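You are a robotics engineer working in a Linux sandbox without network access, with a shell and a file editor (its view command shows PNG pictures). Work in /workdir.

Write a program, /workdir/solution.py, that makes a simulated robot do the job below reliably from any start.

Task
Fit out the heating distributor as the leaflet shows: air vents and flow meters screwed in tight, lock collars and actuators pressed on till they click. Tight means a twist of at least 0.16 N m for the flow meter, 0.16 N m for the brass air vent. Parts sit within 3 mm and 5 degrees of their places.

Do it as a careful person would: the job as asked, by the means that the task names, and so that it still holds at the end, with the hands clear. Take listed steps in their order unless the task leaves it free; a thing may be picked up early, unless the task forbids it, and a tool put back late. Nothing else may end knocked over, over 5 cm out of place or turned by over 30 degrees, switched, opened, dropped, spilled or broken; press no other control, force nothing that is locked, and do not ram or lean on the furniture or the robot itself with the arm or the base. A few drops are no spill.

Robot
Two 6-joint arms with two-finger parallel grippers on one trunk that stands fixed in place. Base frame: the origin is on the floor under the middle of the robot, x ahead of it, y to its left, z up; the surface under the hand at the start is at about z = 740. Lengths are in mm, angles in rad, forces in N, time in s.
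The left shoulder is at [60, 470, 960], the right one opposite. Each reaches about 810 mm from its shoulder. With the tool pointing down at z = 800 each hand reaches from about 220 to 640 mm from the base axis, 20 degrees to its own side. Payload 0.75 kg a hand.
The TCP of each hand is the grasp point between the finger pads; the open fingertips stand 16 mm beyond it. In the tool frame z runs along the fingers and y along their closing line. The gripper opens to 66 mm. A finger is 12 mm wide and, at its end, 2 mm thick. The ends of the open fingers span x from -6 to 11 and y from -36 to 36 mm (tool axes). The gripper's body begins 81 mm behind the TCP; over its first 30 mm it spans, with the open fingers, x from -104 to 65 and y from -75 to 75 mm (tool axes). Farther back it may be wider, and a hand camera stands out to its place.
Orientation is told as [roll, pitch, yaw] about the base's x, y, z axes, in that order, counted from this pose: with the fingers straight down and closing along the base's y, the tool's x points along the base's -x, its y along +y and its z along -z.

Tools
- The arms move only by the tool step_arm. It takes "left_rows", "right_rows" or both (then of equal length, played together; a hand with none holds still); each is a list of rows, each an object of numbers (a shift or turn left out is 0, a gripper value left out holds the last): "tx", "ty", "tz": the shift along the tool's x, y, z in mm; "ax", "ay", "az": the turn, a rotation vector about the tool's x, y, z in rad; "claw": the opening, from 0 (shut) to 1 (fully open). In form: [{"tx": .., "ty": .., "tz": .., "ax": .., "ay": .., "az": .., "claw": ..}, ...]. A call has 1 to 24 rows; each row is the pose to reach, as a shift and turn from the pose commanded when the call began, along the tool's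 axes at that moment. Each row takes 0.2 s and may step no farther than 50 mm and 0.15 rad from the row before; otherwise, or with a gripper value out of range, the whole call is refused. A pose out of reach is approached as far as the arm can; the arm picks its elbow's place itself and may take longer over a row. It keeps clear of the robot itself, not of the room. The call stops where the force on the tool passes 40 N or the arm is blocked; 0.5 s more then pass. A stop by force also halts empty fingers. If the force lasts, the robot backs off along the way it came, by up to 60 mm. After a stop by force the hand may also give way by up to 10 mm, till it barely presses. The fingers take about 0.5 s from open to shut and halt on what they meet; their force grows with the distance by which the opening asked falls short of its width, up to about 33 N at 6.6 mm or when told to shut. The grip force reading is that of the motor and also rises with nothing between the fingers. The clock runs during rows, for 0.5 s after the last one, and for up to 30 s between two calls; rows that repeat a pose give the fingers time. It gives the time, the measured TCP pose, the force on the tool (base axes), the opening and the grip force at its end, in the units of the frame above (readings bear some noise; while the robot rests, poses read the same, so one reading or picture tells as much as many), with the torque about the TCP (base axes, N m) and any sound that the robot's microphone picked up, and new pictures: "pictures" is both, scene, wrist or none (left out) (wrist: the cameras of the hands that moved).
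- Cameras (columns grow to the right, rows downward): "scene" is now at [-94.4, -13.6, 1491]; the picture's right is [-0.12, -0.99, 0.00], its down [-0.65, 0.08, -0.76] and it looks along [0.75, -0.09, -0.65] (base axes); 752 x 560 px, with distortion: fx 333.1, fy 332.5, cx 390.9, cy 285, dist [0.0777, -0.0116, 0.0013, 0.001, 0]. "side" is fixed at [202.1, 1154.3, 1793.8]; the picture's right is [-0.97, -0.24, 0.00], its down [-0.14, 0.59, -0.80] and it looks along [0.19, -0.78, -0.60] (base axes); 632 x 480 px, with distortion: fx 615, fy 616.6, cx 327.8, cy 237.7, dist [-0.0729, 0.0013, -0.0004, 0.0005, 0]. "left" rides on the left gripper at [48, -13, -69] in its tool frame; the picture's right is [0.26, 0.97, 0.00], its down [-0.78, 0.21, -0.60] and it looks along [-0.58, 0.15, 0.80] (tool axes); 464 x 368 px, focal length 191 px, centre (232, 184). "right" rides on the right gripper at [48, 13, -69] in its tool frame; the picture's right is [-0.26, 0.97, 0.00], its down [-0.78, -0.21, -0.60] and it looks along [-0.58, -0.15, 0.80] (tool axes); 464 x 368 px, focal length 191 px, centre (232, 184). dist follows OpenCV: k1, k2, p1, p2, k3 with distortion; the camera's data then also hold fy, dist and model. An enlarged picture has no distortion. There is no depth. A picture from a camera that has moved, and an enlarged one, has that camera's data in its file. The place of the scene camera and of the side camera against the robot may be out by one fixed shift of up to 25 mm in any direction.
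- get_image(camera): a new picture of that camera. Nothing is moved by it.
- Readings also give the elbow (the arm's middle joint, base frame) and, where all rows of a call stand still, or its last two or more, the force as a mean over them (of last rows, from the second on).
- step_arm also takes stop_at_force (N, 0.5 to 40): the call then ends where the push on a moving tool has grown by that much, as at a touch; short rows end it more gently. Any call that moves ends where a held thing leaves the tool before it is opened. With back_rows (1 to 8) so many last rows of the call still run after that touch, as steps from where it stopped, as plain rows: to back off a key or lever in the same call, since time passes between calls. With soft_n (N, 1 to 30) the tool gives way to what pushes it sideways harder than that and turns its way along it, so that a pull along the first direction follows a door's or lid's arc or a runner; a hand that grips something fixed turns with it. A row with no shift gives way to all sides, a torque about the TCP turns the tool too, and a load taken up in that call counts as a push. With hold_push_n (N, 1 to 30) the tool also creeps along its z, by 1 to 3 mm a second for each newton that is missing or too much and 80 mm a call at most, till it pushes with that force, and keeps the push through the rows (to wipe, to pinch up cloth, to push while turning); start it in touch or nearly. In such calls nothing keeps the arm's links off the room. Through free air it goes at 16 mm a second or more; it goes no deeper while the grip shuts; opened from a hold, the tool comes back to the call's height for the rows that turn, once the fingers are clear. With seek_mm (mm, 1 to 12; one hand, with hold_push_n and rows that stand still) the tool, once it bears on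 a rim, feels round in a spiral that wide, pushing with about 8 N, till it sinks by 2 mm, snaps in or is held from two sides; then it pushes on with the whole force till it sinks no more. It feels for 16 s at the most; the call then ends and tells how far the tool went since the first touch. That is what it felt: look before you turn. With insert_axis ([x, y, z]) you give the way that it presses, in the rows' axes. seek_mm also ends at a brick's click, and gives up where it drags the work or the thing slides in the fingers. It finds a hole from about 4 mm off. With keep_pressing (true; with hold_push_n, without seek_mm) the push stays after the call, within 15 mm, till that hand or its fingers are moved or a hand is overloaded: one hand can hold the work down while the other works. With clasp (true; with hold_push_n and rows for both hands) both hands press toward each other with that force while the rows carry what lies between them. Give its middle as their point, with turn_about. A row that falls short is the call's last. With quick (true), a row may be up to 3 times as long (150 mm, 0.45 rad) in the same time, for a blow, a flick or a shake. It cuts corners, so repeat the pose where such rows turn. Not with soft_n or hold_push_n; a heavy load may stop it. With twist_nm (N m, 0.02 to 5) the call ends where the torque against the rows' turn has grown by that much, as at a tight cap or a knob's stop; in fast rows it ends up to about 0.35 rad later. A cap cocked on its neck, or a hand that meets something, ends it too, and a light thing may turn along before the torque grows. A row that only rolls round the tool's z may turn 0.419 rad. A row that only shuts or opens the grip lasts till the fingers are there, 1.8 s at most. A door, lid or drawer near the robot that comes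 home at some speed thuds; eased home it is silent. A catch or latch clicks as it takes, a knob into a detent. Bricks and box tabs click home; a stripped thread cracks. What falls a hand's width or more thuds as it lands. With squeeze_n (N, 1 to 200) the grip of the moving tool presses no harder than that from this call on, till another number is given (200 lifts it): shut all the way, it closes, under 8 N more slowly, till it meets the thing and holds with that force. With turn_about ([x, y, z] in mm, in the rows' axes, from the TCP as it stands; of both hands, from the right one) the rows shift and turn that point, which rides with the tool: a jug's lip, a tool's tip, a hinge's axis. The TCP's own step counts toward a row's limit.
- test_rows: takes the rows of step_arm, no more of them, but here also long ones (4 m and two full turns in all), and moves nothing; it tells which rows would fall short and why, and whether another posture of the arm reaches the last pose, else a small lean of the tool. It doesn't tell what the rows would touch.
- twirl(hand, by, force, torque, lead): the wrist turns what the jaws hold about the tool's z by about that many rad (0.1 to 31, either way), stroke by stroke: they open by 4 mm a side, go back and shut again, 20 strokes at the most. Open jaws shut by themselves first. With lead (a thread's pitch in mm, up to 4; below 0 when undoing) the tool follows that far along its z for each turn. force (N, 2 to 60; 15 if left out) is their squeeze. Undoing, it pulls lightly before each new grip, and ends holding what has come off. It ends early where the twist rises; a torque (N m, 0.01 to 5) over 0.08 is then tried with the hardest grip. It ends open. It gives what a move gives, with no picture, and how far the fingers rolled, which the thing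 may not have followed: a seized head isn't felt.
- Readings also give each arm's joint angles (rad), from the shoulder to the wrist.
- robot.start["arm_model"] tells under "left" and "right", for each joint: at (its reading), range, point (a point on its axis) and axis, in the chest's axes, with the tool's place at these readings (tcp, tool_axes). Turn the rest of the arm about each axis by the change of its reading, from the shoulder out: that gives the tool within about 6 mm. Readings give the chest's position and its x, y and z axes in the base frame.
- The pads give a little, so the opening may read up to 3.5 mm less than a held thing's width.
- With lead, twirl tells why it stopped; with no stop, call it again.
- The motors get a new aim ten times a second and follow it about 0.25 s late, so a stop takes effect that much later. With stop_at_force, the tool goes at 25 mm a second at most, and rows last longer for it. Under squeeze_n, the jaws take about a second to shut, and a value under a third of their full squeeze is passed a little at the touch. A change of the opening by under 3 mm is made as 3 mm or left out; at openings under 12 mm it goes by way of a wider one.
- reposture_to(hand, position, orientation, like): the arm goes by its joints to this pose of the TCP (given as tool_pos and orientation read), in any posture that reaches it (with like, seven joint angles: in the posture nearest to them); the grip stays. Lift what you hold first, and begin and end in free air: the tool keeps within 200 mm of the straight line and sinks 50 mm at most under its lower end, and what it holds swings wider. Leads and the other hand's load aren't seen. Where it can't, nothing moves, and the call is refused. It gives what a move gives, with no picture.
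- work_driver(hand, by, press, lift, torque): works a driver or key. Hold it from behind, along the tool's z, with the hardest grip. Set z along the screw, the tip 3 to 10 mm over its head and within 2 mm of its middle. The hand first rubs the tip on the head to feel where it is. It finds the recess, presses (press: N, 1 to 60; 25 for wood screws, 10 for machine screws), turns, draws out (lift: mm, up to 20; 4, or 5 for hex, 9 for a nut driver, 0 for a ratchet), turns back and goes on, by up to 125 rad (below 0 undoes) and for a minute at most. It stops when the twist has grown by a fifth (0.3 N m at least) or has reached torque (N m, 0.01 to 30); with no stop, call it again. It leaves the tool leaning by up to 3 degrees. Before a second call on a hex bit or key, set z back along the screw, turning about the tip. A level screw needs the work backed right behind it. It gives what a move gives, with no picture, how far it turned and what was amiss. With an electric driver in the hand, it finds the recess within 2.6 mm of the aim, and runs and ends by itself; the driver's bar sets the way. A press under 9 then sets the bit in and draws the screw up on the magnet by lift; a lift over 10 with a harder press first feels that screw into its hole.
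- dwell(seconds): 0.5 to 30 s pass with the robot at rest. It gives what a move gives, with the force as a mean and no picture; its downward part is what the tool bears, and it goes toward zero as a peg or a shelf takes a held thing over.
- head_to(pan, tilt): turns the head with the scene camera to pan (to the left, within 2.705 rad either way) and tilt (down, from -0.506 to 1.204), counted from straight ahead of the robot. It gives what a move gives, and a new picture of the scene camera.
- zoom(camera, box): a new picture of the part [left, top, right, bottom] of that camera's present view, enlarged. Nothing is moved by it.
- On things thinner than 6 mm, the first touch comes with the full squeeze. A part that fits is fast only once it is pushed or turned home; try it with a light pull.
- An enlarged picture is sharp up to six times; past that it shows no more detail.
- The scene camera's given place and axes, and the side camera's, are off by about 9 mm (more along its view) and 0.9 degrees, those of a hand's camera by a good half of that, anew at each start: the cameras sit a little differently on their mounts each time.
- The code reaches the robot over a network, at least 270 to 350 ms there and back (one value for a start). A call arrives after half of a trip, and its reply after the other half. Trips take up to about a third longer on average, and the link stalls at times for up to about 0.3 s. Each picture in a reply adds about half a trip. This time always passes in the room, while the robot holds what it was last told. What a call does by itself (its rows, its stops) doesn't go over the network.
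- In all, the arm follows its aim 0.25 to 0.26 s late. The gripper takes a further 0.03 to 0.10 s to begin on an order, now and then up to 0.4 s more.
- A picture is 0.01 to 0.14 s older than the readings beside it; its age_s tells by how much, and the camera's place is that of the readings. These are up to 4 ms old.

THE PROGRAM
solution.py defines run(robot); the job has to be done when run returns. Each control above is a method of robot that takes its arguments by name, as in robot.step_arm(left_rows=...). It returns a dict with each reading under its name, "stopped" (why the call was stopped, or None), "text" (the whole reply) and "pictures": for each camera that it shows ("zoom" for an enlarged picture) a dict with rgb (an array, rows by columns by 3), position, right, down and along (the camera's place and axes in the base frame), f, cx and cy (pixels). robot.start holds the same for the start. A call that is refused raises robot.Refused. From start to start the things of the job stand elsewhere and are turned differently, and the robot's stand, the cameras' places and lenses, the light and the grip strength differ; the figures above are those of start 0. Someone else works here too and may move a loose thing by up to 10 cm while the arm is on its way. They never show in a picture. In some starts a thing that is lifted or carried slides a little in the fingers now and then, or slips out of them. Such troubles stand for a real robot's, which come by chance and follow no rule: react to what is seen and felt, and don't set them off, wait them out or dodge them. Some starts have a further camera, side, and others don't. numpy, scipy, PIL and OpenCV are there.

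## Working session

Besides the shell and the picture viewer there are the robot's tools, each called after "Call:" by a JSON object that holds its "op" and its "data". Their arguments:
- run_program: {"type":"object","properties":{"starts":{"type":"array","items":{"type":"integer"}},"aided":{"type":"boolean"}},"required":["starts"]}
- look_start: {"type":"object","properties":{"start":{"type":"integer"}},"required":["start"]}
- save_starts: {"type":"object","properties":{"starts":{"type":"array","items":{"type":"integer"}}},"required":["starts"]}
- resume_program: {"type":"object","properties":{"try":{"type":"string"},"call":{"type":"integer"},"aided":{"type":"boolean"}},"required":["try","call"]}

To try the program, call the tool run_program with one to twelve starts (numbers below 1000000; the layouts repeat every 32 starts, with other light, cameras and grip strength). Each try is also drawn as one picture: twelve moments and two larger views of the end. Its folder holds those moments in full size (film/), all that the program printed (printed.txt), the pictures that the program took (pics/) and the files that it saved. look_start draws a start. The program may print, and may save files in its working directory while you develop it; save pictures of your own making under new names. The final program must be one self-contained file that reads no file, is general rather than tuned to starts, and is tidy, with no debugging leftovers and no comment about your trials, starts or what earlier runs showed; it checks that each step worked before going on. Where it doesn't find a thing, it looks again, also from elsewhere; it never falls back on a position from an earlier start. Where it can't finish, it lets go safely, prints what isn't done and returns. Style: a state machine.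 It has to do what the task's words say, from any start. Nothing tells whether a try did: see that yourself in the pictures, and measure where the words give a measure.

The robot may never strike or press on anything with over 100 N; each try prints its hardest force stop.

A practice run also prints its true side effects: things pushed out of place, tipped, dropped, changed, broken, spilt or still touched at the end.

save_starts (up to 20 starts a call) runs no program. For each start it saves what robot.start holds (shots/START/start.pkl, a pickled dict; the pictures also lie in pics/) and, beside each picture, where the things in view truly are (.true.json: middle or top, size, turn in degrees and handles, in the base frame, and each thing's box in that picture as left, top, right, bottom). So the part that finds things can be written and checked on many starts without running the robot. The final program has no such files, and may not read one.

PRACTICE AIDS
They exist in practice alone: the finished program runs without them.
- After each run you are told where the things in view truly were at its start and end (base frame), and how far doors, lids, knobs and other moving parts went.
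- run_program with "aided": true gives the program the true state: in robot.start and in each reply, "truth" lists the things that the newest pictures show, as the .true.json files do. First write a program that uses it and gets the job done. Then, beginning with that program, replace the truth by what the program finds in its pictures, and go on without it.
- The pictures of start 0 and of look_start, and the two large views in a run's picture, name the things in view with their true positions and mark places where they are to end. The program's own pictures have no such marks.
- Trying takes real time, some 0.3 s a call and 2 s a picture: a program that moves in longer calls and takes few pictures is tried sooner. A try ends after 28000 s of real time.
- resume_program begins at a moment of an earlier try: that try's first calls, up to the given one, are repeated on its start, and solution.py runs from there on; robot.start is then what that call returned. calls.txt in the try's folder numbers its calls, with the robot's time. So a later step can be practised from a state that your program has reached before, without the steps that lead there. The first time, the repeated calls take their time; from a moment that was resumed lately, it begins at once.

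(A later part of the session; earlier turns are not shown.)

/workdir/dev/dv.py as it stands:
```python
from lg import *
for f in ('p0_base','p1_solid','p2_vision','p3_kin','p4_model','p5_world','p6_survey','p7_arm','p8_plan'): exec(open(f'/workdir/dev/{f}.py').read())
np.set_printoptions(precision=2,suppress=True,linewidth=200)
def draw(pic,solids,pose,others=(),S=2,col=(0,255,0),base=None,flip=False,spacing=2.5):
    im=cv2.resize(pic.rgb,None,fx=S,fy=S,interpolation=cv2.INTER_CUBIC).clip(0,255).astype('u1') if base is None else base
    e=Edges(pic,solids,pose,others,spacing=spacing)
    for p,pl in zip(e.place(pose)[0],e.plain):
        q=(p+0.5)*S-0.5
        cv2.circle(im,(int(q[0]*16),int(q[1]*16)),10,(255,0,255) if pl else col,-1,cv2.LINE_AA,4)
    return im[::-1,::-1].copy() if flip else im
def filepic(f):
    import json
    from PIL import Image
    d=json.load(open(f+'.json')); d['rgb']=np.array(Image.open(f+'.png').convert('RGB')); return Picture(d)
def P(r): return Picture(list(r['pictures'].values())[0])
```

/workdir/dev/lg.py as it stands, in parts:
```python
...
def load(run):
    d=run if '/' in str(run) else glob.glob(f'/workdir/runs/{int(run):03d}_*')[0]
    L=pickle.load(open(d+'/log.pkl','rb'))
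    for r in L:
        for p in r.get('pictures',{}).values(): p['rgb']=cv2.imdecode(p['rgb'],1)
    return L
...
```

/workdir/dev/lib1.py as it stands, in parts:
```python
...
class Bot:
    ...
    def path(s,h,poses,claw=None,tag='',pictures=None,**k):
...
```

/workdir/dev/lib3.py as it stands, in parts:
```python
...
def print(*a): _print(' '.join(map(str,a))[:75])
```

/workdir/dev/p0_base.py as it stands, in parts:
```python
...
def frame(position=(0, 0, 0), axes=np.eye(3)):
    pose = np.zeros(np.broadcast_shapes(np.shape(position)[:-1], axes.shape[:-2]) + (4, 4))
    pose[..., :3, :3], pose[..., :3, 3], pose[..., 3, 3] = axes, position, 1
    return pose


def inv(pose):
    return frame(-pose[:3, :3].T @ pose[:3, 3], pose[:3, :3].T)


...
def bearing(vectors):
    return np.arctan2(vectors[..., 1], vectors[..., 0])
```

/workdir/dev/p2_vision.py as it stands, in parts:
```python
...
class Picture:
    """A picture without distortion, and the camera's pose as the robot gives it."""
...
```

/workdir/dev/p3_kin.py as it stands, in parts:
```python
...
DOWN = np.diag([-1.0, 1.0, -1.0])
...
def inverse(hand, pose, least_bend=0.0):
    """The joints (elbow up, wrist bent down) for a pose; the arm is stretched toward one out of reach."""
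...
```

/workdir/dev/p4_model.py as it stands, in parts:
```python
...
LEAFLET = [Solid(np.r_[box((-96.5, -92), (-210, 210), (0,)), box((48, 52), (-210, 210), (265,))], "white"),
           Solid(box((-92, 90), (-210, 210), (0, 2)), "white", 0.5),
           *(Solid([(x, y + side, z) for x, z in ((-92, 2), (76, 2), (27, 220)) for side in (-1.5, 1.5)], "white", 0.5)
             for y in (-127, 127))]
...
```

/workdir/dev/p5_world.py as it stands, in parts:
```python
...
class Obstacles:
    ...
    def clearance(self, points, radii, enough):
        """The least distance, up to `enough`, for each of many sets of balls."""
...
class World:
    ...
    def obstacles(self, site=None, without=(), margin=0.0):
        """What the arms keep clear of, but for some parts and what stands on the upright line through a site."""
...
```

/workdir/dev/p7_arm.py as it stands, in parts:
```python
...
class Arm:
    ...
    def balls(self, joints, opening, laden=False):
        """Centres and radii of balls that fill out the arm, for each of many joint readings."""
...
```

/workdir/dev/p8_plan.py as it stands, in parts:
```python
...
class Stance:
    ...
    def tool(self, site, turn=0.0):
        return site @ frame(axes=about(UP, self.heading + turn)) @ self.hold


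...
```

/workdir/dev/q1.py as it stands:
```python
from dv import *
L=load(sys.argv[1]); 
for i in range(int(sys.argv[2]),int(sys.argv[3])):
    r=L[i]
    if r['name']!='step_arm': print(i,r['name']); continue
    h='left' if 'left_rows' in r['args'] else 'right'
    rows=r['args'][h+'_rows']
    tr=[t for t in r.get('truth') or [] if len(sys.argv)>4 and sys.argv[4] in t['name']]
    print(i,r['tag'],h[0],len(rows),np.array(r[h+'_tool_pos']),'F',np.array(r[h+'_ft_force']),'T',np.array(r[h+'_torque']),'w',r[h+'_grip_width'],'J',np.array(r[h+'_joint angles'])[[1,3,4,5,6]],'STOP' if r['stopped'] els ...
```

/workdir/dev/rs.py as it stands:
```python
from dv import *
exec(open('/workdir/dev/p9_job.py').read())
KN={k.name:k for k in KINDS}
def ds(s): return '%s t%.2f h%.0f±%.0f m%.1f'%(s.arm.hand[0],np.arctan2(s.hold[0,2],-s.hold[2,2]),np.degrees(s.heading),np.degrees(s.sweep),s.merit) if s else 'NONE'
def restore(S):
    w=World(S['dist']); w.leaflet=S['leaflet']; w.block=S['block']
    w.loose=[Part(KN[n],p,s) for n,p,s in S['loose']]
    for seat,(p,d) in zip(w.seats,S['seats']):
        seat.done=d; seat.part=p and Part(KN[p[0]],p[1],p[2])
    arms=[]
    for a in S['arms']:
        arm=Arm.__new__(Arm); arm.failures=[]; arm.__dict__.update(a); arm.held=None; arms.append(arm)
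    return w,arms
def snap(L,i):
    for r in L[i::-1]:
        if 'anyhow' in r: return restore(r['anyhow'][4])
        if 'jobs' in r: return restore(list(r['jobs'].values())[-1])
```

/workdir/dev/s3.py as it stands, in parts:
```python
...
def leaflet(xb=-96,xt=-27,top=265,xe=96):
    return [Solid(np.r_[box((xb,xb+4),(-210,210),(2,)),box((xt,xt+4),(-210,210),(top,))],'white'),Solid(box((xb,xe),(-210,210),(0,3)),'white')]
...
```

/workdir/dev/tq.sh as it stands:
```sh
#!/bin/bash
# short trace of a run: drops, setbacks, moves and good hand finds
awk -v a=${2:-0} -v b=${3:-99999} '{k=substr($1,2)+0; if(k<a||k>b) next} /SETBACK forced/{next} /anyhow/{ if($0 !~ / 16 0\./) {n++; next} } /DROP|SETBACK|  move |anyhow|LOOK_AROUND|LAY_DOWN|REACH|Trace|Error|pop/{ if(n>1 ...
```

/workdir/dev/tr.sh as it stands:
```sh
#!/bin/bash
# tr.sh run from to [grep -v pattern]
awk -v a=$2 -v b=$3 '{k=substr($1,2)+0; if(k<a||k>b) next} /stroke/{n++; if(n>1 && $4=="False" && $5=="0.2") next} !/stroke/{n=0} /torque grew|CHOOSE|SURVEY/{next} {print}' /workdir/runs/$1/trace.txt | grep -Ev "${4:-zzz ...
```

Call:
{"op": "run_program", "data": {"starts": [4,34,44,45,46,47,48,49], "aided": true}}

```text
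start 4: the program ran to its end; ended at 2306 s after 1112 calls; force stops 0; side effects: none; picture: runs/024_start4/film.png
truly, at the start (base frame, mm): brass air vent middle [487.0, 316.0, 787.0], turned -114.0 degrees; brass air vent middle [459.0, 252.0, 787.0], turned -114.0 degrees; flow meter middle [435.0, 367.0, 788.0], turned -114.0 degrees; flow meter middle [411.0, 312.0, 788.0], turned -114.0 degrees; flow meter middle [387.0, 257.0, 788.0], turned -114.0 degrees; red lock collar middle [456.0, -196.0, 753.0], turned -83.0 degrees; red lock collar middle [363.0, -232.0, 753.0], turned -124.0 degrees; red lock collar middle [413.0, -296.0, 753.0], turned -98.0 degrees; white valve actuator middle [643.0, -287.0, 767.0], turned -59.0 degrees; white valve actuator middle [554.0, -347.0, 767.0], turned -92.0 degrees; white valve actuator middle [703.0, -358.0, 767.0], turned -97.0 degrees; drilled wooden block middle [442.0, 298.0, 751.0], turned -114.0 degrees
truly, at the end (base frame, mm): brass air vent middle [500.0, -132.0, 847.0], turned -135.0 degrees; brass air vent middle [600.0, -132.0, 847.0], turned -129.0 degrees; flow meter middle [500.0, 45.0, 848.0], turned -154.0 degrees; flow meter middle [500.0, -10.0, 848.0], turned -145.0 degrees; flow meter middle [500.0, -65.0, 848.0], turned -169.0 degrees; red lock collar middle [500.0, 45.0, 830.0], turned -125.0 degrees; red lock collar middle [500.0, -65.0, 830.0], turned -160.0 degrees; red lock collar middle [500.0, -10.0, 830.0], turned -117.0 degrees; white valve actuator middle [600.0, -10.0, 838.0], turned 5.0 degrees; white valve actuator middle [600.0, -65.0, 838.0], turned -62.0 degrees; white valve actuator middle [600.0, 45.0, 838.0], turned 4.0 degrees; drilled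 wooden block middle [442.0, 298.0, 751.0], turned -113.0 degrees
PICK: the lock collar is not where it was seen
All parts are fitted.

start 34: the program ran to its end; ended at 3894 s after 1827 calls; force stops 9, the hardest at 61 N; side effects: none; picture: runs/024_start34/film.png
truly, at the start (base frame, mm): brass air vent middle [493.0, -302.0, 787.0], turned 82.0 degrees; brass air vent middle [502.0, -232.0, 787.0], turned 82.0 degrees; flow meter middle [557.0, -336.0, 788.0], turned 82.0 degrees; flow meter middle [565.0, -276.0, 788.0], turned 82.0 degrees; flow meter middle [573.0, -217.0, 788.0], turned 82.0 degrees; red lock collar middle [723.0, 195.0, 753.0], turned 70.0 degrees; red lock collar middle [577.0, 321.0, 753.0], turned 113.0 degrees; red lock collar middle [646.0, 374.0, 753.0], turned 94.0 degrees; white valve actuator middle [558.0, 164.0, 767.0], turned 117.0 degrees; white valve actuator middle [549.0, 255.0, 767.0], turned 102.0 degrees; white valve actuator middle [477.0, 314.0, 767.0], turned 81.0 degrees; leaflet middle [310.0, 42.0, 873.0], turned 85.0 degrees; drilled wooden block middle [531.0, -272.0, 751.0], turned 82.0 degrees
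truly, at the end (base frame, mm): brass air vent middle [500.0, 132.0, 847.0], turned 12.0 degrees; brass air vent middle [600.0, 132.0, 847.0], turned 31.0 degrees; flow meter middle [600.0, 65.0, 848.0], turned 120.0 degrees; flow meter middle [600.0, 10.0, 848.0], turned 63.0 degrees; flow meter middle [600.0, -45.0, 848.0], turned 96.0 degrees; red lock collar middle [600.0, 10.0, 830.0], turned 31.0 degrees; red lock collar middle [600.0, -45.0, 830.0], turned 127.0 degrees; red lock collar middle [532.0, -1.0, 753.0], turned -169.0 degrees; white valve actuator middle [371.0, -83.0, 767.0], turned 52.0 degrees; white valve actuator middle [639.0, 226.0, 767.0], turned 101.0 degrees; white valve actuator middle [477.0, 314.0, 767.0], turned 81.0 degrees
PICK: the lock collar is not where it was seen
PICK: the lock collar is not where it was seen
PICK: the actuator is not where it was seen
PICK: the lock collar is not where it was seen
PICK: the lock collar is not where it was seen
PICK: the lock collar is not where it was seen
PICK: the lock collar is not where it was seen
PICK: the lock collar is not where it was seen
LOOK_AROUND: the right arm was stopped: stopped in row 11 (right hand): the
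EXAMINE: the right arm was stopped: stopped in row 8 (right hand): the forc
LOOK_AROUND: the left hand has met something
EXAMINE: the left hand has met something
EXAMINE: the right hand has met something
LOOK_AROUND: the right hand has met something
LOOK_AROUND: the left arm was stopped: stopped in row 7 (left hand): the fo
RECOVER: the left arm was stopped: stopped in row 2 (left hand): the arm wa
EXAMINE: the left arm was stopped: stopped in row 6 (left hand): the force 
EXAMINE: the left arm was stopped: stopped in row 10 (left hand): the force
EXAMINE: the left arm was stopped: stopped in row 8 (left hand): the force 
EXAMINE: the left arm was stopped: stopped in row 8 (left hand): the force 
Not done: lock collar, actuator, actuator, actuator

start 44: the program ran to its end; ended at 2352 s after 1147 calls; force stops 0; side effects: none; picture: runs/024_start44/film.png
truly, at the start (base frame, mm): brass air vent middle [541.0, 294.0, 787.0], turned -86.0 degrees; brass air vent middle [546.0, 225.0, 787.0], turned -86.0 degrees; flow meter middle [471.0, 314.0, 788.0], turned -86.0 degrees; flow meter middle [476.0, 254.0, 788.0], turned -86.0 degrees; flow meter middle [480.0, 195.0, 788.0], turned -86.0 degrees; red lock collar middle [385.0, -143.0, 753.0], turned -117.0 degrees; red lock collar middle [438.0, -241.0, 753.0], turned -96.0 degrees; red lock collar middle [359.0, -294.0, 753.0], turned -66.0 degrees; white valve actuator middle [551.0, -219.0, 767.0], turned -96.0 degrees; white valve actuator middle [579.0, -293.0, 767.0], turned -112.0 degrees; white valve actuator middle [549.0, -382.0, 767.0], turned -105.0 degrees; drilled wooden block middle [510.0, 257.0, 751.0], turned -86.0 degrees
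truly, at the end (base frame, mm): brass air vent middle [500.0, -132.0, 847.0], turned -46.0 degrees; brass air vent middle [600.0, -132.0, 847.0], turned -39.0 degrees; flow meter middle [500.0, 45.0, 848.0], turned -31.0 degrees; flow meter middle [500.0, -10.0, 848.0], turned -30.0 degrees; flow meter middle [500.0, -65.0, 848.0], turned -123.0 degrees; red lock collar middle [500.0, 45.0, 830.0], turned -103.0 degrees; red lock collar middle [500.0, -10.0, 830.0], turned -119.0 degrees; red lock collar middle [500.0, -65.0, 830.0], turned -114.0 degrees; white valve actuator middle [600.0, -10.0, 838.0], turned -111.0 degrees; white valve actuator middle [600.0, 45.0, 838.0], turned -18.0 degrees; white valve actuator middle [600.0, -65.0, 838.0], turned -97.0 degrees
SCREW: the air vent is not to be seen on its seat
PICK: the actuator is not where it was seen
All parts are fitted.

start 45: the program ran to its end; ended at 2227 s after 1076 calls; force stops 0; side effects: none; picture: runs/024_start45/film.png
truly, at the start (base frame, mm): brass air vent middle [550.0, 332.0, 787.0], turned -64.0 degrees; brass air vent middle [581.0, 269.0, 787.0], turned -64.0 degrees; flow meter middle [478.0, 325.0, 788.0], turned -64.0 degrees; flow meter middle [505.0, 271.0, 788.0], turned -64.0 degrees; flow meter middle [531.0, 217.0, 788.0], turned -64.0 degrees; red lock collar middle [349.0, -194.0, 753.0], turned -88.0 degrees; red lock collar middle [418.0, -217.0, 753.0], turned -95.0 degrees; red lock collar middle [497.0, -446.0, 753.0], turned -61.0 degrees; white valve actuator middle [660.0, -266.0, 767.0], turned -88.0 degrees; white valve actuator middle [556.0, -209.0, 767.0], turned -92.0 degrees; white valve actuator middle [608.0, -376.0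, 767.0], turned -112.0 degrees; drilled wooden block middle [535.0, 286.0, 751.0], turned -64.0 degrees
truly, at the end (base frame, mm): brass air vent middle [500.0, -132.0, 847.0], turned -89.0 degrees; brass air vent middle [600.0, -132.0, 847.0], turned -69.0 degrees; flow meter middle [500.0, -10.0, 848.0], turned -15.0 degrees; flow meter middle [500.0, 45.0, 848.0], turned -94.0 degrees; flow meter middle [500.0, -65.0, 848.0], turned -105.0 degrees; red lock collar middle [500.0, -65.0, 830.0], turned -133.0 degrees; red lock collar middle [500.0, 45.0, 830.0], turned -16.0 degrees; red lock collar middle [500.0, -10.0, 830.0], turned 37.0 degrees; white valve actuator middle [600.0, 45.0, 838.0], turned 27.0 degrees; white valve actuator middle [600.0, -10.0, 838.0], turned -102.0 degrees; white valve actuator middle [600.0, -65.0, 838.0], turned -8.0 degrees
All parts are fitted.

start 46: the program ran to its end; ended at 2240 s after 1098 calls; force stops 0; side effects: none; picture: runs/024_start46/film.png
truly, at the start (base frame, mm): brass air vent middle [530.0, 304.0, 787.0], turned -92.0 degrees; brass air vent middle [528.0, 234.0, 787.0], turned -92.0 degrees; flow meter middle [463.0, 331.0, 788.0], turned -92.0 degrees; flow meter middle [461.0, 271.0, 788.0], turned -92.0 degrees; flow meter middle [460.0, 211.0, 788.0], turned -92.0 degrees; red lock collar middle [406.0, -132.0, 753.0], turned -70.0 degrees; red lock collar middle [503.0, -327.0, 753.0], turned -115.0 degrees; red lock collar middle [462.0, -443.0, 753.0], turned -81.0 degrees; white valve actuator middle [584.0, -218.0, 767.0], turned -102.0 degrees; white valve actuator middle [625.0, -322.0, 767.0], turned -61.0 degrees; white valve actuator middle [585.0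, -401.0, 767.0], turned -85.0 degrees; drilled wooden block middle [495.0, 270.0, 751.0], turned -92.0 degrees
truly, at the end (base frame, mm): brass air vent middle [500.0, -132.0, 847.0], turned -112.0 degrees; brass air vent middle [600.0, -132.0, 847.0], turned -109.0 degrees; flow meter middle [500.0, 45.0, 848.0], turned -132.0 degrees; flow meter middle [500.0, -10.0, 848.0], turned -128.0 degrees; flow meter middle [500.0, -65.0, 848.0], turned -132.0 degrees; red lock collar middle [500.0, 45.0, 830.0], turned -56.0 degrees; red lock collar middle [500.0, -10.0, 830.0], turned -35.0 degrees; red lock collar middle [500.0, -65.0, 830.0], turned 8.0 degrees; white valve actuator middle [600.0, -10.0, 838.0], turned -112.0 degrees; white valve actuator middle [600.0, 45.0, 838.0], turned -45.0 degrees; white valve actuator middle [600.0, -65.0, 838.0], turned 24.0 degrees
All parts are fitted.

start 47: the program ran to its end; ended at 2284 s after 1074 calls; force stops 0; side effects: none; picture: runs/024_start47/film.png
truly, at the start (base frame, mm): brass air vent middle [637.0, 248.0, 787.0], turned -126.0 degrees; brass air vent middle [596.0, 192.0, 787.0], turned -126.0 degrees; flow meter middle [596.0, 308.0, 788.0], turned -126.0 degrees; flow meter middle [561.0, 260.0, 788.0], turned -126.0 degrees; flow meter middle [526.0, 211.0, 788.0], turned -126.0 degrees; red lock collar middle [497.0, -201.0, 753.0], turned -64.0 degrees; red lock collar middle [392.0, -279.0, 753.0], turned -107.0 degrees; red lock collar middle [388.0, -369.0, 753.0], turned -125.0 degrees; white valve actuator middle [562.0, -193.0, 767.0], turned -99.0 degrees; white valve actuator middle [575.0, -328.0, 767.0], turned -59.0 degrees; white valve actuator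 middle [708.0, -404.0, 767.0], turned -128.0 degrees
truly, at the end (base frame, mm): brass air vent middle [500.0, -132.0, 847.0], turned -110.0 degrees; brass air vent middle [600.0, -132.0, 847.0], turned -110.0 degrees; flow meter middle [500.0, -65.0, 848.0], turned -102.0 degrees; flow meter middle [500.0, -10.0, 848.0], turned -100.0 degrees; flow meter middle [500.0, 45.0, 848.0], turned -70.0 degrees; red lock collar middle [500.0, 45.0, 830.0], turned -67.0 degrees; red lock collar middle [500.0, -10.0, 830.0], turned -141.0 degrees; red lock collar middle [500.0, -65.0, 830.0], turned -148.0 degrees; white valve actuator middle [600.0, -10.0, 838.0], turned -113.0 degrees; white valve actuator middle [600.0, -65.0, 838.0], turned -35.0 degrees; white valve actuator middle [600.0, 45.0, 838.0], turned -23.0 degrees
All parts are fitted.

start 48: the program ran to its end; ended at 2284 s after 1110 calls; force stops 0; side effects: none; picture: runs/024_start48/film.png
truly, at the start (base frame, mm): brass air vent middle [610.0, 362.0, 787.0], turned -69.0 degrees; brass air vent middle [636.0, 297.0, 787.0], turned -69.0 degrees; flow meter middle [538.0, 360.0, 788.0], turned -69.0 degrees; flow meter middle [560.0, 304.0, 788.0], turned -69.0 degrees; flow meter middle [581.0, 249.0, 788.0], turned -69.0 degrees; red lock collar middle [439.0, -161.0, 753.0], turned -54.0 degrees; red lock collar middle [406.0, -252.0, 753.0], turned -101.0 degrees; red lock collar middle [470.0, -443.0, 753.0], turned -85.0 degrees; white valve actuator middle [547.0, -273.0, 767.0], turned -86.0 degrees; white valve actuator middle [543.0, -349.0, 767.0], turned -106.0 degrees; white valve actuator middle [619.0, -457.0, 767.0], turned -72.0 degrees
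truly, at the end (base frame, mm): brass air vent middle [500.0, -132.0, 847.0], turned -52.0 degrees; brass air vent middle [600.0, -132.0, 847.0], turned -44.0 degrees; flow meter middle [500.0, 45.0, 848.0], turned -24.0 degrees; flow meter middle [500.0, -10.0, 848.0], turned -39.0 degrees; flow meter middle [500.0, -65.0, 848.0], turned -114.0 degrees; red lock collar middle [500.0, 45.0, 830.0], turned 13.0 degrees; red lock collar middle [500.0, -10.0, 830.0], turned -126.0 degrees; red lock collar middle [500.0, -65.0, 830.0], turned -95.0 degrees; white valve actuator middle [600.0, -10.0, 838.0], turned -96.0 degrees; white valve actuator middle [600.0, -65.0, 838.0], turned -78.0 degrees; white valve actuator middle [600.0, 45.0, 838.0], turned -77.0 degrees
All parts are fitted.

start 49: the program ran to its end; ended at 2503 s after 1201 calls; force stops 0; side effects: none; picture: runs/024_start49/film.png
truly, at the start (base frame, mm): brass air vent middle [498.0, 263.0, 787.0], turned -94.0 degrees; brass air vent middle [494.0, 193.0, 787.0], turned -94.0 degrees; flow meter middle [432.0, 292.0, 788.0], turned -94.0 degrees; flow meter middle [428.0, 233.0, 788.0], turned -94.0 degrees; flow meter middle [424.0, 173.0, 788.0], turned -94.0 degrees; red lock collar middle [423.0, -193.0, 753.0], turned -126.0 degrees; red lock collar middle [376.0, -326.0, 753.0], turned -72.0 degrees; red lock collar middle [485.0, -292.0, 753.0], turned -75.0 degrees; white valve actuator middle [572.0, -235.0, 767.0], turned -117.0 degrees; white valve actuator middle [652.0, -312.0, 767.0], turned -78.0 degrees; white valve actuator middle [540.0, -362.0, 767.0], turned -76.0 degrees; drilled wooden block middle [462.0, 230.0, 751.0], turned -94.0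 degrees
truly, at the end (base frame, mm): brass air vent middle [500.0, -132.0, 847.0], turned -46.0 degrees; brass air vent middle [600.0, -132.0, 847.0], turned -104.0 degrees; flow meter middle [500.0, 45.0, 848.0], turned -34.0 degrees; flow meter middle [500.0, -10.0, 848.0], turned -120.0 degrees; flow meter middle [500.0, -65.0, 848.0], turned -129.0 degrees; red lock collar middle [500.0, 45.0, 830.0], turned -142.0 degrees; red lock collar middle [500.0, -65.0, 830.0], turned -104.0 degrees; red lock collar middle [500.0, -10.0, 830.0], turned -18.0 degrees; white valve actuator middle [600.0, -65.0, 838.0], turned 73.0 degrees; white valve actuator middle [600.0, 45.0, 838.0], turned -43.0 degrees; white valve actuator middle [600.0, -10.0, 838.0], turned -82.0 degrees
PICK: the lock collar is not where it was seen
PUT: the right arm was stopped: stopped in row 6 (right hand): the held thi
All parts are fitted.
```

```bash
cd /workdir/dev; ./tq.sh 024_start34 | head -90; echo; ./tq.sh 024_start44 | grep -B1 -A4 SETB | head -20; echo; ./tq.sh 024_start49 | grep -B1 -A6 "held"
```

```text
[42] LOOK_AROUND t=110 cpu=44
(5 looks) [63] anyhow actuator [520 -198] 16 0.33 at [519 -199 783] tilt 89 az -98 TRUE d[66 355 -16] tilt 0
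[66] move actuator [583 156 740 ] l t0.30 h5 m8.3 -> [400 -87 740 ] 8.4
[100] move vent [522 -308 751 ] r t0.80 h85 m7.7 -> [627 3.1 811 ] 7.5
[133] move vent [627 3.1 811 ] l t0.70 h-40 m8.6 -> [527 124 816 ] 7.5
[255] move vent [532 -239 751 ] r t0.80 h85 m7.6 -> [627 3.1 811 ] 7.0
[287] move vent [627 3.1 811 ] l t0.70 h-40 m8.6 -> [627 124 816 ] 6.9
[408] move meter [586 -342 751 ] r t0.70 h55 m7.5 -> [627 3.1 817] 5.4
[439] move meter [627 3.1 817] l t0.70 h-40 m8.6 -> [627 58 817] 5.1
[836] move meter [594 -283 751 ] r t0.80 h75 m6.8 -> [627 3.1 817] 6.5
[1067] move meter [603 -223 751 ] r t0.70 h60 m7.6 -> [627 -51 817] 7.6
[1218] move collar [671 367 740 ] l t0.40 h-10 m8.8 -> [527 2.7 823 ] 8.8
[1251] move collar [527 2.7 823 ] r t0.60 h50 m8.8 -> [627 -51 822 ] 8.8
[1255] SETBACK the collar is not where it was seen
(2 looks) [1273] LOOK_AROUND t=2418 cpu=192
(2 looks) [1281] anyhow collar [611 -48] 16 0.14 at [612 -49 819] tilt 11 az 72 TRUE d[-52 41 -66] tilt 180
(2 looks) [1292] anyhow collar [362 27] 16 0.18 at [361 27 758] tilt 91 az 30 TRUE d[198 -34 -5. ] tilt 180
[1296] anyhow collar [577 -203] 16 0.27 at [591 -204 780] tilt 91 az 82 TRUE d[-31 196 -26] tilt 180
[1299] move collar [603 313 740 ] l t0.50 h-55 m8.6 -> [527 -52 823 ] 8.7
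[1332] move collar [527 -52 823 ] r t0.60 h30 m8.6 -> [627 -51 822 ] 8.7
[1378] move collar [749 188 740 ] l t0.70 h-5 m2.4 -> [627 3.1 822 ] 1.9
[1427] move collar [589 -217 780 ] r t1.50 h35 m7.5 -> [527 2.7 823 ] 6.5
[1431] SETBACK the collar is not where it was seen
[1438] anyhow collar [527 -237] 16 0.23 at [522 -235 786] tilt 17 az -18 TRUE d[106 183 44] tilt 0
[1443] move actuator [522 -171 782] r t1.05 h-20 m7.0 -> [400 87 740 ] 7.0
[1450] SETBACK the actuator is not where it was seen
[1462] move collar [518 -234 773] r t0.70 h0 m8.4 -> [527 57 823 ] 8.4
[1466] SETBACK the collar is not where it was seen
[1473] anyhow collar [586 -222] 16 0.14 at [585 -222 780] tilt 88 az 86 TRUE d[42 170 49] tilt 0
[1478] LOOK_AROUND t=2937 cpu=409
(3 looks) [1493] anyhow collar [601 -232] 16 0.14 at [601 -232 781] tilt 85 az 176 TRUE d[26 179 49] tilt 0
[1497] anyhow collar [505 -252] 16 0.15 at [505 -252 771] tilt 15 az 73 TRUE d[122 200 59] tilt 0
[1501] anyhow collar [519 -196] 16 0.25 at [518 -196 779] tilt 92 az 81 TRUE d[109 144 50] tilt 0
[1501] move collar [516 -208 779] r t-1.20 h-150 m7.7 -> [527 -52 823 ] 7.4
[1504] SETBACK the collar is not where it was seen
[1512] anyhow collar [602 -219] 16 0.16 at [602 -220 781] tilt 88 az -167 TRUE d[26 168 49] tilt 0
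[1517] LOOK_AROUND t=3047 cpu=445
(3 looks) [1532] anyhow collar [592 -291] 16 0.17 at [591 -290 781] tilt 82 az 153 TRUE d[36 237 49] tilt 0
[1536] anyhow collar [519 -196] 16 0.24 at [519 -196 778] tilt 92 az 82 TRUE d[109 144 51] tilt 0
[1536] move collar [516 -209 778] r t1.35 h25 m8.2 -> [527 57 823 ] 6.9
[1539] SETBACK the collar is not where it was seen
[1546] anyhow collar [601 -219] 16 0.15 at [601 -220 781] tilt 89 az -168 TRUE d[26 167 49] tilt 0
[1551] LOOK_AROUND t=3147 cpu=481
(3 looks) [1566] anyhow collar [595 -221] 16 0.13 at [590 -222 779] tilt 88 az 85 TRUE d[37 170 50] tilt 0
[1570] anyhow collar [518 -195] 16 0.23 at [517 -196 780] tilt 89 az -97 TRUE d[110 144 49] tilt 0
[1570] move collar [519 -183 779] r t-0.90 h160 m7.9 -> [527 -52 823 ] 7.8
[1573] SETBACK the collar is not where it was seen
[1580] anyhow collar [591 -219] 16 0.17 at [591 -220 780] tilt 92 az 81 TRUE d[36 167 50] tilt 0
[1585] LOOK_AROUND t=3237 cpu=507
(3 looks) [1600] anyhow collar [589 -222] 16 0.13 at [589 -223 779] tilt 88 az 86 TRUE d[39 170 50] tilt 0
[1604] anyhow collar [519 -196] 16 0.27 at [519 -196 780] tilt 92 az 82 TRUE d[109 144 50] tilt 0
[1604] move collar [516 -209 780] r t1.35 h20 m6.2 -> [527 57 823 ] 6.3
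[1607] SETBACK the collar is not where it was seen
[1614] anyhow collar [602 -221] 16 0.14 at [602 -221 781] tilt 89 az -168 TRUE d[26 168 49] tilt 0
[1619] LOOK_AROUND t=3326 cpu=534
(3 looks) [1634] anyhow collar [591 -221] 16 0.17 at [605 -219 773] tilt 47 az -8 TRUE d[23 166 57] tilt 0
(2 looks) [1641] anyhow collar [504 -252] 16 0.15 at [505 -252 772] tilt 15 az 71 TRUE d[123 200 57] tilt 0
(2 looks) [1648] anyhow collar [588 -277] 16 0.20 at [588 -277 781] tilt 14 az -18 TRUE d[39 225 49] tilt 0
(2 looks) [1655] anyhow collar [574 -361] 16 0.20 at [574 -361 780] tilt 90 az -99 TRUE d[53 309 50] tilt 0
(2 looks) [1668] anyhow collar [489 -351] 16 0.14 at [490 -350 770] tilt 86 az 83 TRUE d[137 298 60 ] tilt 0
[1672] anyhow collar [365 27] 16 0.18 at [363 27 759] tilt 91 az 30 TRUE d[197 -34 -6. ] tilt 180
[1676] anyhow collar [592 -360] 16 0.19 at [592 -360 780] tilt 89 az -98 TRUE d[35 308 50] tilt 0
(2 looks) [1691] SETBACK the right arm was stopped: the force on the tool passed its limit at 48 N
[1695] SETBACK the right arm was stopped: the force on the tool passed its limit at 40 N
[1706] LOOK_AROUND t=3551 cpu=573
[1711] anyhow collar [275 -143] 16 0.15 at [268 -141 758] tilt 108 az -104 TRUE d[291 133 -5.3] tilt 180
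[1713] anyhow actuator [271 -140] 16 0.30 at [272 -140 763] tilt 72 az 76 TRUE d[127 48 4.4] tilt 0
[1719] SETBACK the left hand has met something
[1724] SETBACK the left hand has met something
[1734] SETBACK the right hand has met something
[1745] anyhow collar [282 -27] 16 0.19 at [293 -33 759] tilt 88 az -17 TRUE d[266 24 -5.8] tilt 180
[1750] LOOK_AROUND t=3678 cpu=591
[1755] anyhow collar [222 -81] 16 0.10 at [217 -73 758] tilt 89 az -132 TRUE d[343 64 -4.9] tilt 180
[1759] anyhow collar [376 -2.] 16 0.15 at [374 -1. 758] tilt 93 az 164 TRUE d[185 -7.5 -4.8] tilt 180
[1766] SETBACK the right hand has met something
[1781] LOOK_AROUND t=3774 cpu=606
[1786] anyhow collar [251 -76] 16 0.15 at [249 -65 758] tilt 87 az 43 TRUE d[310 57 -5. ] tilt 180
[1790] anyhow collar [362 -14] 16 0.13 at [362 -14 758] tilt 87 az -41 TRUE d[197 5.9 -5.2] tilt 180
[1798] anyhow collar [358 48] 16 0.14 at [365 59 754] tilt 84 az 111 TRUE d[194 -66 -0.8] tilt 180
[1803] SETBACK the left arm was stopped: the force on the tool passed its limit at 41 N
[1808] SETBACK the left arm was stopped: the arm was blocked (hand on something outside)
[1812] SETBACK the left arm was stopped: the force on the tool passed its limit at 61 N
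[1816] SETBACK the left arm was stopped: the force on the tool passed its limit at 46 N
[1820] SETBACK the left arm was stopped: the force on the tool passed its limit at 54 N
[1824] SETBACK the left arm was stopped: the force on the tool passed its limit at 57 N

[73] move vent [512 -49 811 ] r t0.60 h45 m8.8 -> [609 -172 816 ] 8.5
[183] SETBACK the vent is not to be seen on its seat
[190] anyhow vent [608 -177] 16 0.30 at [610 -177 847] tilt 1 az -171 TRUE d[-0.7 3.5 0.3] tilt 0
[223] move vent [560 253 751 ] l t0.50 h-55 m8.6 -> [512 -49 811 ] 8.6
[254] move vent [512 -49 811 ] r t0.50 h45 m9.0 -> [509 -170 816 ] 8.7
[370] move meter [497 155 751 ] l t0.70 h5 m7.5 -> [511 -104 817] 7.1
--
[996] move actuator [375 -87 740 ] l t0.60 h-90 m8.5 -> [613 3.7 811] 8.5
[1000] SETBACK the actuator is not where it was seen
[1007] anyhow actuator [298 -136] 16 0.54 at [298 -137 767] tilt 0 az 86 TRUE d[0.1 1. 0.1] tilt 0
[1012] move actuator [298 -136 739] l t0.60 h0 m8.5 -> [613 3.7 811] 8.5
[1056] move actuator [558 -259 740 ] r t0.70 h65 m8.1 -> [612 -51 811] 8.1
[1101] move actuator [552 -421 740 ] r t0.80 h75 m7.7 -> [610 -106 811] 6.7

[1017] move actuator [564 -238 740 ] r t0.70 h60 m8.1 -> [592 -14 811] 8.2
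[1030] SETBACK the right arm was stopped: the held thing left the tool
[1037] anyhow actuator [535 -226] 16 0.60 at [536 -226 762] tilt 90 az 153 TRUE d[-1.5 -1.5 0.5] tilt 90
[1041] move actuator [532 -364 740 ] r t0.70 h55 m8.0 -> [592 -14 811] 8.1
[1087] move actuator [560 -238 761] r t-1.95 h-170 m8.2 -> [380 -318 761] LYING 7.8
[1120] move actuator [380 -318 761] r t0.90 h0 m8.5 -> [362 75 740 ] 7.8
[1154] move actuator [362 75 740 ] r t0.70 h90 m8.2 -> [592 -69 811] 6.6
```

```bash
cd /workdir/dev; export OMP_NUM_THREADS=1 OPENBLAS_NUM_THREADS=1; cat q2.py; ./tr.sh 024_start34 30 66 | head -20;  ./tr.sh 024_start34 1230 1262; cat > q8.py <<'E'
import pickle,sys
L=pickle.load(open('/workdir/runs/024_start34/log.pkl','rb'))
for i in range(1238,1262):
    r=L[i]; print(i,r['name'],r['tag'],r.get('time'),r.get('heard'),[(t['centre'],t['tilt']) for t in r.get('truth') or [] if 'collar' in t['name'] and abs(t['centre'][1])<80])
E
python3 q8.py
```

```text
from dv import *
L=load(sys.argv[1]); key=sys.argv[2]; near=np.array(eval(sys.argv[3])); last=None
for i,r in enumerate(L):
    for t in r.get('truth') or []:
        if key in t['name'] and norm(np.array(t['centre'][:2])-near)<8:
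            s=(t['centre'],t['foot_top_z'],t['tilt'],t['yaw'])
            if s!=last: print(i,r['tag'],s); last=s
[31] bearings True 0.47 n728 [ 31.6 -10.5 -1.1]
[34] bearings True 0.51 n887 [ 0.3 -1.3 -0.3]
[37] bearings True 0.48 n576 [-0.6 1.4 -0.1]
[42] loose ven[ 523 -309] ven[ 532 -239] met[ 595 -283] met[ 587 -343] met[ 603 -224] col[750 189] col[672 367] col[603 313] act[583 156] act[575 247]
[42] LOOK_AROUND t=110 cpu=44
[46] anyhow actuator [577. 73.] 90 0.09 at [529. -3. 840.] tilt 0 az 41 TRUE d[ 56. 160. -72.9] tilt 0
[49] anyhow actuator [578. -27.] 90 0.07 at [531. -54. 839.] tilt 0 az 90 TRUE d[ 54.3 211.1 -71.7] tilt 0
[52] anyhow actuator [540. 0.] 90 0.08 at [499. -61. 768.] tilt 177 az 42 TRUE d[ 86.5 218.2 -0.7] tilt 0
[55] anyhow actuator [660. 0.] 90 0.09 at [589. -48. 768.] tilt 179 az -162 TRUE d[ -3.6 205.3 -1.2] tilt 0
[62] anyhow actuator [ 540. -120.] 90 0.32 at [ 520. -198. 783.] tilt 89 az -98 TRUE d[ 65.4 355.3 -16.3] tilt 0
[63] anyhow actuator [ 520. -198.] 16 0.33 at [ 519. -199. 783.] tilt 89 az -98 TRUE d[ 66.5 355.9 -16.2] tilt 0
[66] move actuator [583.2 156.1 740. ] l t0.30 h5±0 m8.3 -> [400. -87.5 740. ] 8.4
[66] PICK t=186 cpu=54
[1231] hold 0.52 w 33.0 tip [-1. 0.1 9. ] tilt [ 0.8 -0. ] TRUE d[-0.7 0.3 0.7] tilt 1
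[1231] PUT t=2328 cpu=176
[1235] bearings True 0.38 n852 [-0.2 0. -1.2]
[1236] hold 0.50 w 33.0 tip [-0.8 0.2 8.9] tilt [-0.1 -0. ] TRUE d[-0.1 -0.5 0.2] tilt 0
[1237] settled [0.2 0.2 1.6]
[1238] bearings True 0.37 n860 [-0. -0.1 -0.5]
[1239] hold 0.48 w 33.0 tip [-0.8 0.2 8.9] tilt [-0. -0.] TRUE d[-0.1 -0.1 -0.2] tilt 0
[1240] settled [ 0.1 -0.7 -2.2]
[1241] lower True [ 1.1 0.1 -1.6] to 0.0 F[-2.6 1.2 5.3] Tz 0.02
[1242] bearings True 0.38 n842 [ 0.5 -0.1 1.2]
[1243] hold 0.52 w 33.0 tip [-1. 0.2 9. ] tilt [0.4 0.3] TRUE d[0.2 0. 1.5] tilt 1
[1251] loose act*[ 522 -172] act[400 -88] col[528 3] col[603 313] col[750 189] act[575 247] block True
[1251] move lock collar [527.7 2.7 823. ] r t0.60 h50±0 m8.8 -> [627.9 -51.9 822. ] 8.8
[1251] PICK t=2362 cpu=185
[1255] find 0.14 n89 None 
[1255] SETBACK the lock collar is not where it was seen
[1255] RECOVER t=2378 cpu=185
[1258] EXAMINE t=2383 cpu=185
1238 get_image put None None [([500.0, 10.0, 856.0], 0)]
1239 zoom put None None [([500.0, 10.0, 855.0], 0)]
1240 step_arm put 2343.8 None [([501.0, 9.0, 849.0], 0)]
1241 step_arm put 2345.7 None [([502.0, 10.0, 837.0], 1)]
1242 get_image put None None [([502.0, 10.0, 837.0], 1)]
1243 zoom put None None [([502.0, 10.0, 837.0], 1)]
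1244 step_arm put 2349.1 None [([504.0, 8.0, 841.0], 1)]
1245 step_arm put 2350.6 None [([530.0, 1.0, 757.0], 164)]
1246 step_arm put 2352.0 None [([532.0, -1.0, 753.0], 180)]
1247 step_arm survey 2357.8 None [([532.0, -1.0, 753.0], 180)]
1248 step_arm survey 2360.2 None [([532.0, -1.0, 753.0], 180)]
1249 step_arm survey 2361.5 None [([532.0, -1.0, 753.0], 180)]
1250 zoom survey None None [([532.0, -1.0, 753.0], 180)]
1251 zoom survey None None [([532.0, -1.0, 753.0], 180)]
1252 step_arm pick 2374.0 None [([532.0, -1.0, 753.0], 180)]
1253 step_arm pick 2376.5 None [([532.0, -1.0, 753.0], 180)]
1254 step_arm pick 2377.9 None [([532.0, -1.0, 753.0], 180)]
1255 get_image pick None None [([532.0, -1.0, 753.0], 180)]
1256 step_arm recover 2379.9 None [([532.0, -1.0, 753.0], 180)]
1257 step_arm recover 2381.3 None [([532.0, -1.0, 753.0], 180)]
1258 step_arm recover 2383.4 None [([532.0, -1.0, 753.0], 180)]
1259 step_arm examine 2389.2 None [([532.0, -1.0, 753.0], 180)]
1260 step_arm examine 2391.6 None [([532.0, -1.0, 753.0], 180)]
1261 step_arm examine 2392.7 None [([532.0, -1.0, 753.0], 180)]
```

View /workdir/runs/024_start34/film.png

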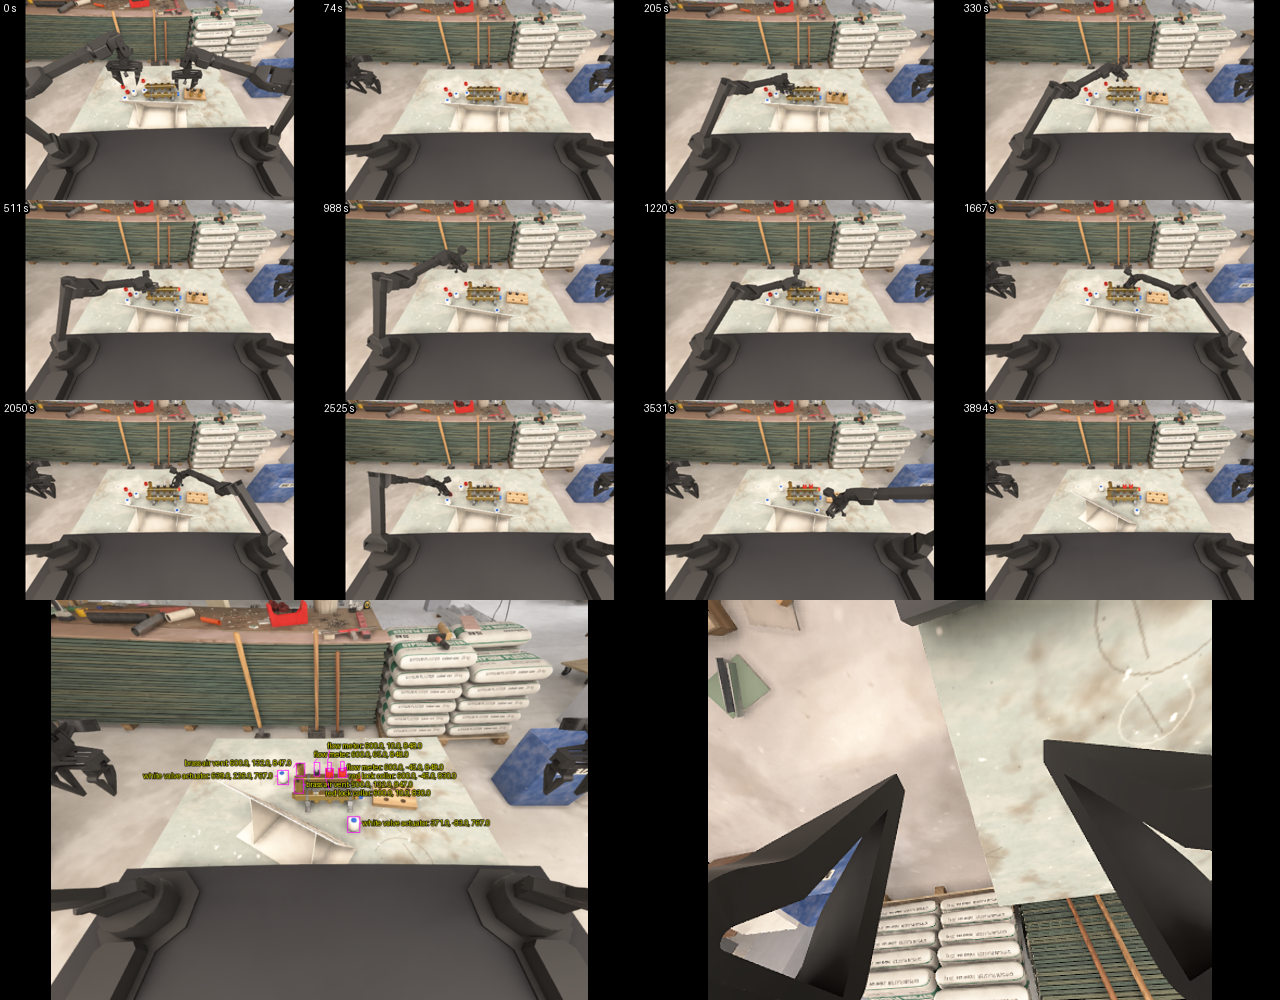

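```bash
cd /workdir/dev; export OMP_NUM_THREADS=1 OPENBLAS_NUM_THREADS=1; python3 q1.py /workdir/runs/024_start34 1683 1696 | cut -c1-150; cat > q8.py <<'E'
from rs import *
L=load('/workdir/runs/024_start34')
w,arms=snap(L,1688); a=arms[1]
print(w.leaflet[:3,3],np.degrees(bearing(w.leaflet[:3,0])),w.distributor[:3,3])
for i in range(1660,1730):
    t=[(t['centre'],t['yaw']) for t in L[i].get('truth') or [] if 'leaf' in t['name']]
    if t and i%6==0: print(i,t)
def pose(r,h): return frame(r[h+'_tool_pos'],Rotation.from_euler('xyz',r[h+'_orientation']).as_matrix()@DOWN)
ob=w.obstacles()
for i in range(1683,1697):
    r=L[i]
    if r['name']=='step_arm' and 'right_rows' in r['args']:
        j=inverse('right',pose(r,'right')); p,rad=a.balls(j[None],66)
        c=np.array([ob.clearance(p[:,k:k+1],rad[k:k+1],50)[0] for k in range(0,len(rad))]); print(i,j,a.tool(j)[:3,3],c.min(),c.argmin(),len(rad),p[0,c.argmin()])
E
python3 q8.py
```

```text
1683 look_around l 24 [588.2 217.8 996.5] F [-12.    7.5  -2. ] T [0.09 0.23 0.08] w 66.1 J [ 0.59  0.98 -0.38  1.24  0.59]  
1684 look_around l 12 [535.5 -10.  865.7] F [ 2.  -1.3  3.4] T [0.16 0.14 0.16] w 66.1 J [ 1.02  0.69 -0.55  1.    1.02]  
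1685 look_around l 1 [543.    3.2 868.1] F [ 13.1 -17.6  -2.4] T [0.2  0.12 0.12] w 66.1 J [ 0.99  0.74 -0.53  0.98  1.  ]  
1686 zoom
1687 look_around l 24 [ 434.4  514.2 1078.7] F [10.3  0.2  2.8] T [ 0.05 -0.25  0.03] w 66.1 J [-0.07  1.61 -0.13  1.41 -0.02]  
1688 look_around l 12 [ 261.6  569.4 1068.9] F [6.9 2.7 2.9] T [ 0.18 -0.19 -0.02] w 66.1 J [-0.49  2.01  0.01  1.55 -0.45]  
1689 look_around l 1 [ 269.6  573.3 1065.4] F [-5.9 -1.9 -5.3] T [ 0.04 -0.26 -0.02] w 66.1 J [-0.43  1.98 -0.02  1.57 -0.43]  
1690 look_around r 24 [ 338.5 -255.5  951.8] F [2.3 0.7 5.3] T [-0.18  0.21  0.01] w 65.8 J [-0.06  2.02 -0.02  1.02 -0.09]  
1691 look_around r 12 [ 274.2 -143.8  912. ] F [-0.7 -1.8 -0.8] T [ 0.18 -0.18  0.03] w 62.7 J [ 0.07  2.03 -0.07  0.79  0.01] STOP 
1692 recover r 2 [ 273.7 -144.1  911.7] F [ 1.4 -1.6 -2.7] T [ 0.28 -0.07 -0.03] w 61.0 J [ 0.07  2.03 -0.07  0.8   0.  ]  
1693 recover r 2 [ 275.6 -145.2  912.6] F [3.3 1.9 1.7] T [-0.22  0.2   0.09] w 65.5 J [ 0.07  2.03 -0.08  0.8   0.01]  
1694 recover r 6 [ 273.1 -145.9  973.8] F [-0.4 -0.1 -6. ] T [ 0.17 -0.17  0.02] w 66.1 J [-0.02  1.91 -0.07  1.   -0.01]  
1695 examine r 9 [ 264.1 -158.8  915.2] F [ 0.6 -0.4 -0.3] T [-0.19 -0.02 -0.06] w 65.8 J [ 0.02  2.07 -0.1   0.82  0.34] STOP Traceback (most recent call last):
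  File "/workdir/dev/q8.py", line 4, in <module>
    print(w.leaflet[:3,3],np.degrees(bearing(w.leaflet[:3,0])),w.distributor[:3,3])
          ~~~~~~~~~^^^^^^
TypeError: 'NoneType' object is not subscriptable
```

```bash
cd /workdir/dev; export OMP_NUM_THREADS=1 OPENBLAS_NUM_THREADS=1; grep -H "  dist" /workdir/runs/0{18,19,21,22,23,24}_*/trace.txt | sed 's/.*runs.//; s/.trace.txt//; s/  */ /g' | awk '{printf "%s | ", $0} NR%2==0{print ""}'; cat > q8.py <<'E'
from rs import *
L=load(sys.argv[1])
for i in range(25):
    if L[i]['name'] in('zoom','head_to'): print(i,L[i]['name'],[ (t['centre'],t['yaw'],t['size']) for t in L[i].get('truth') or [] if 'leaf' in t['name']])
E
python3 q8.py /workdir/runs/024_start34
```

```text
018_start1:[14] dist [531.2 -9.7] leaflet [762.4 94.8] | 018_start3:[13] dist [558.6 -28.2] leaflet [800.8 -34. ] | 
018_start4:[14] dist [552.3 -1. ] leaflet [791.4 51.9] | 018_start5:[14] dist [557. -28.4] leaflet None | 
019_start10:[14] dist [531.3 -23.6] leaflet [ 784.1 -104.7] | 019_start12:[14] dist [556.1 -1.3] leaflet [782.5 -36.3] | 
019_start6:[14] dist [540.8 -8.1] leaflet [ 757.4 -100.9] | 019_start7:[14] dist [575.2 -15.1] leaflet [800. 61.3] | 
019_start8:[13] dist [545.8 -6. ] leaflet [784.5 -79.6] | 019_start9:[13] dist [562.1 -14. ] leaflet [834.3 -92.5] | 
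021_start11:[12] dist [554.7 20.8] leaflet [281.1 -82.3] | 021_start2:[12] dist [521.8 -11.5] leaflet [276.2 23.9] | 
022_start11:[12] dist [554.7 20.8] leaflet [281. -82.3] | 022_start2:[12] dist [521.8 -11.6] leaflet [276.5 23.7] | 
022_start4:[14] dist [552.4 -1. ] leaflet [791.4 51.9] | 023_start1:[14] dist [531.1 -9.7] leaflet None | 
023_start3:[13] dist [558.6 -28.1] leaflet [800.4 -33.9] | 023_start5:[14] dist [557. -28.4] leaflet [797. 68.5] | 
024_start34:[14] dist [577.7 2.9] leaflet None | 024_start4:[14] dist [552.4 -1. ] leaflet [791.8 52.1] | 
024_start44:[14] dist [562.1 -50.2] leaflet [787.6 -93.6] | 024_start45:[14] dist [552.3 -9.6] leaflet [812.7 45.6] | 
024_start46:[14] dist [557.3 -6.5] leaflet [840.4 -93.5] | 024_start47:[13] dist [537.9 4.8] leaflet [ 787.1 -104.9] | 
024_start48:[14] dist [548.1 -18.7] leaflet [ 782.9 -139.3] | 024_start49:[14] dist [542.4 -14.3] leaflet [ 845.6 -106.3] | 
11 head_to []
12 zoom []
13 zoom []
14 zoom []
```

```bash
cd /workdir/dev; export OMP_NUM_THREADS=1 OPENBLAS_NUM_THREADS=1; cat > g1.py <<'E'
# cache of the opening pictures of all runs
from rs import *
import os
C=pickle.load(open('g1.pkl','rb')) if os.path.exists('g1.pkl') else {}
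for d in sorted(glob.glob('/workdir/runs/0[1-9][0-9]_*')):
    n=int(d.split('start')[1])
    if int(d.split('/')[-1][:3])<18 or n in C or not os.path.exists(d+'/log.pkl'): continue
    L=pickle.load(open(d+'/log.pkl','rb'))
    if not any('jobs' in r for r in L): continue
    S=[list(r['jobs'].values())[0] for r in L if 'jobs' in r][0]
    z=[r for r in L[:30] if r['name']=='zoom' and r['tag']=='start']
    if not z: continue
    p=dict(z[-1]['pictures']['zoom']); p['rgb']=cv2.imdecode(p['rgb'],1)
    C[n]=(p,S['dist'],S['camera'],S['leaflet'])
pickle.dump(C,open('g1.pkl','wb')); print(sorted(C))
ims=[]
for n in (34,1,5,11):
    p,dist,cam,lf=C[n]; pic=Picture(p); im=pic.rgb.astype('u1')
    if lf is not None: im=draw(pic,LEAFLET,inv(cam)@lf,S=1)
    ims.append(im)
cv2.imwrite('/workdir/m.png',np.vstack([np.hstack(ims[:2]),np.hstack(ims[2:])])[...,::-1])
E
python3 g1.py
```

```text
[1, 2, 3, 4, 5, 6, 7, 8, 9, 10, 11, 12, 34, 44, 45, 46, 47, 48, 49]
```

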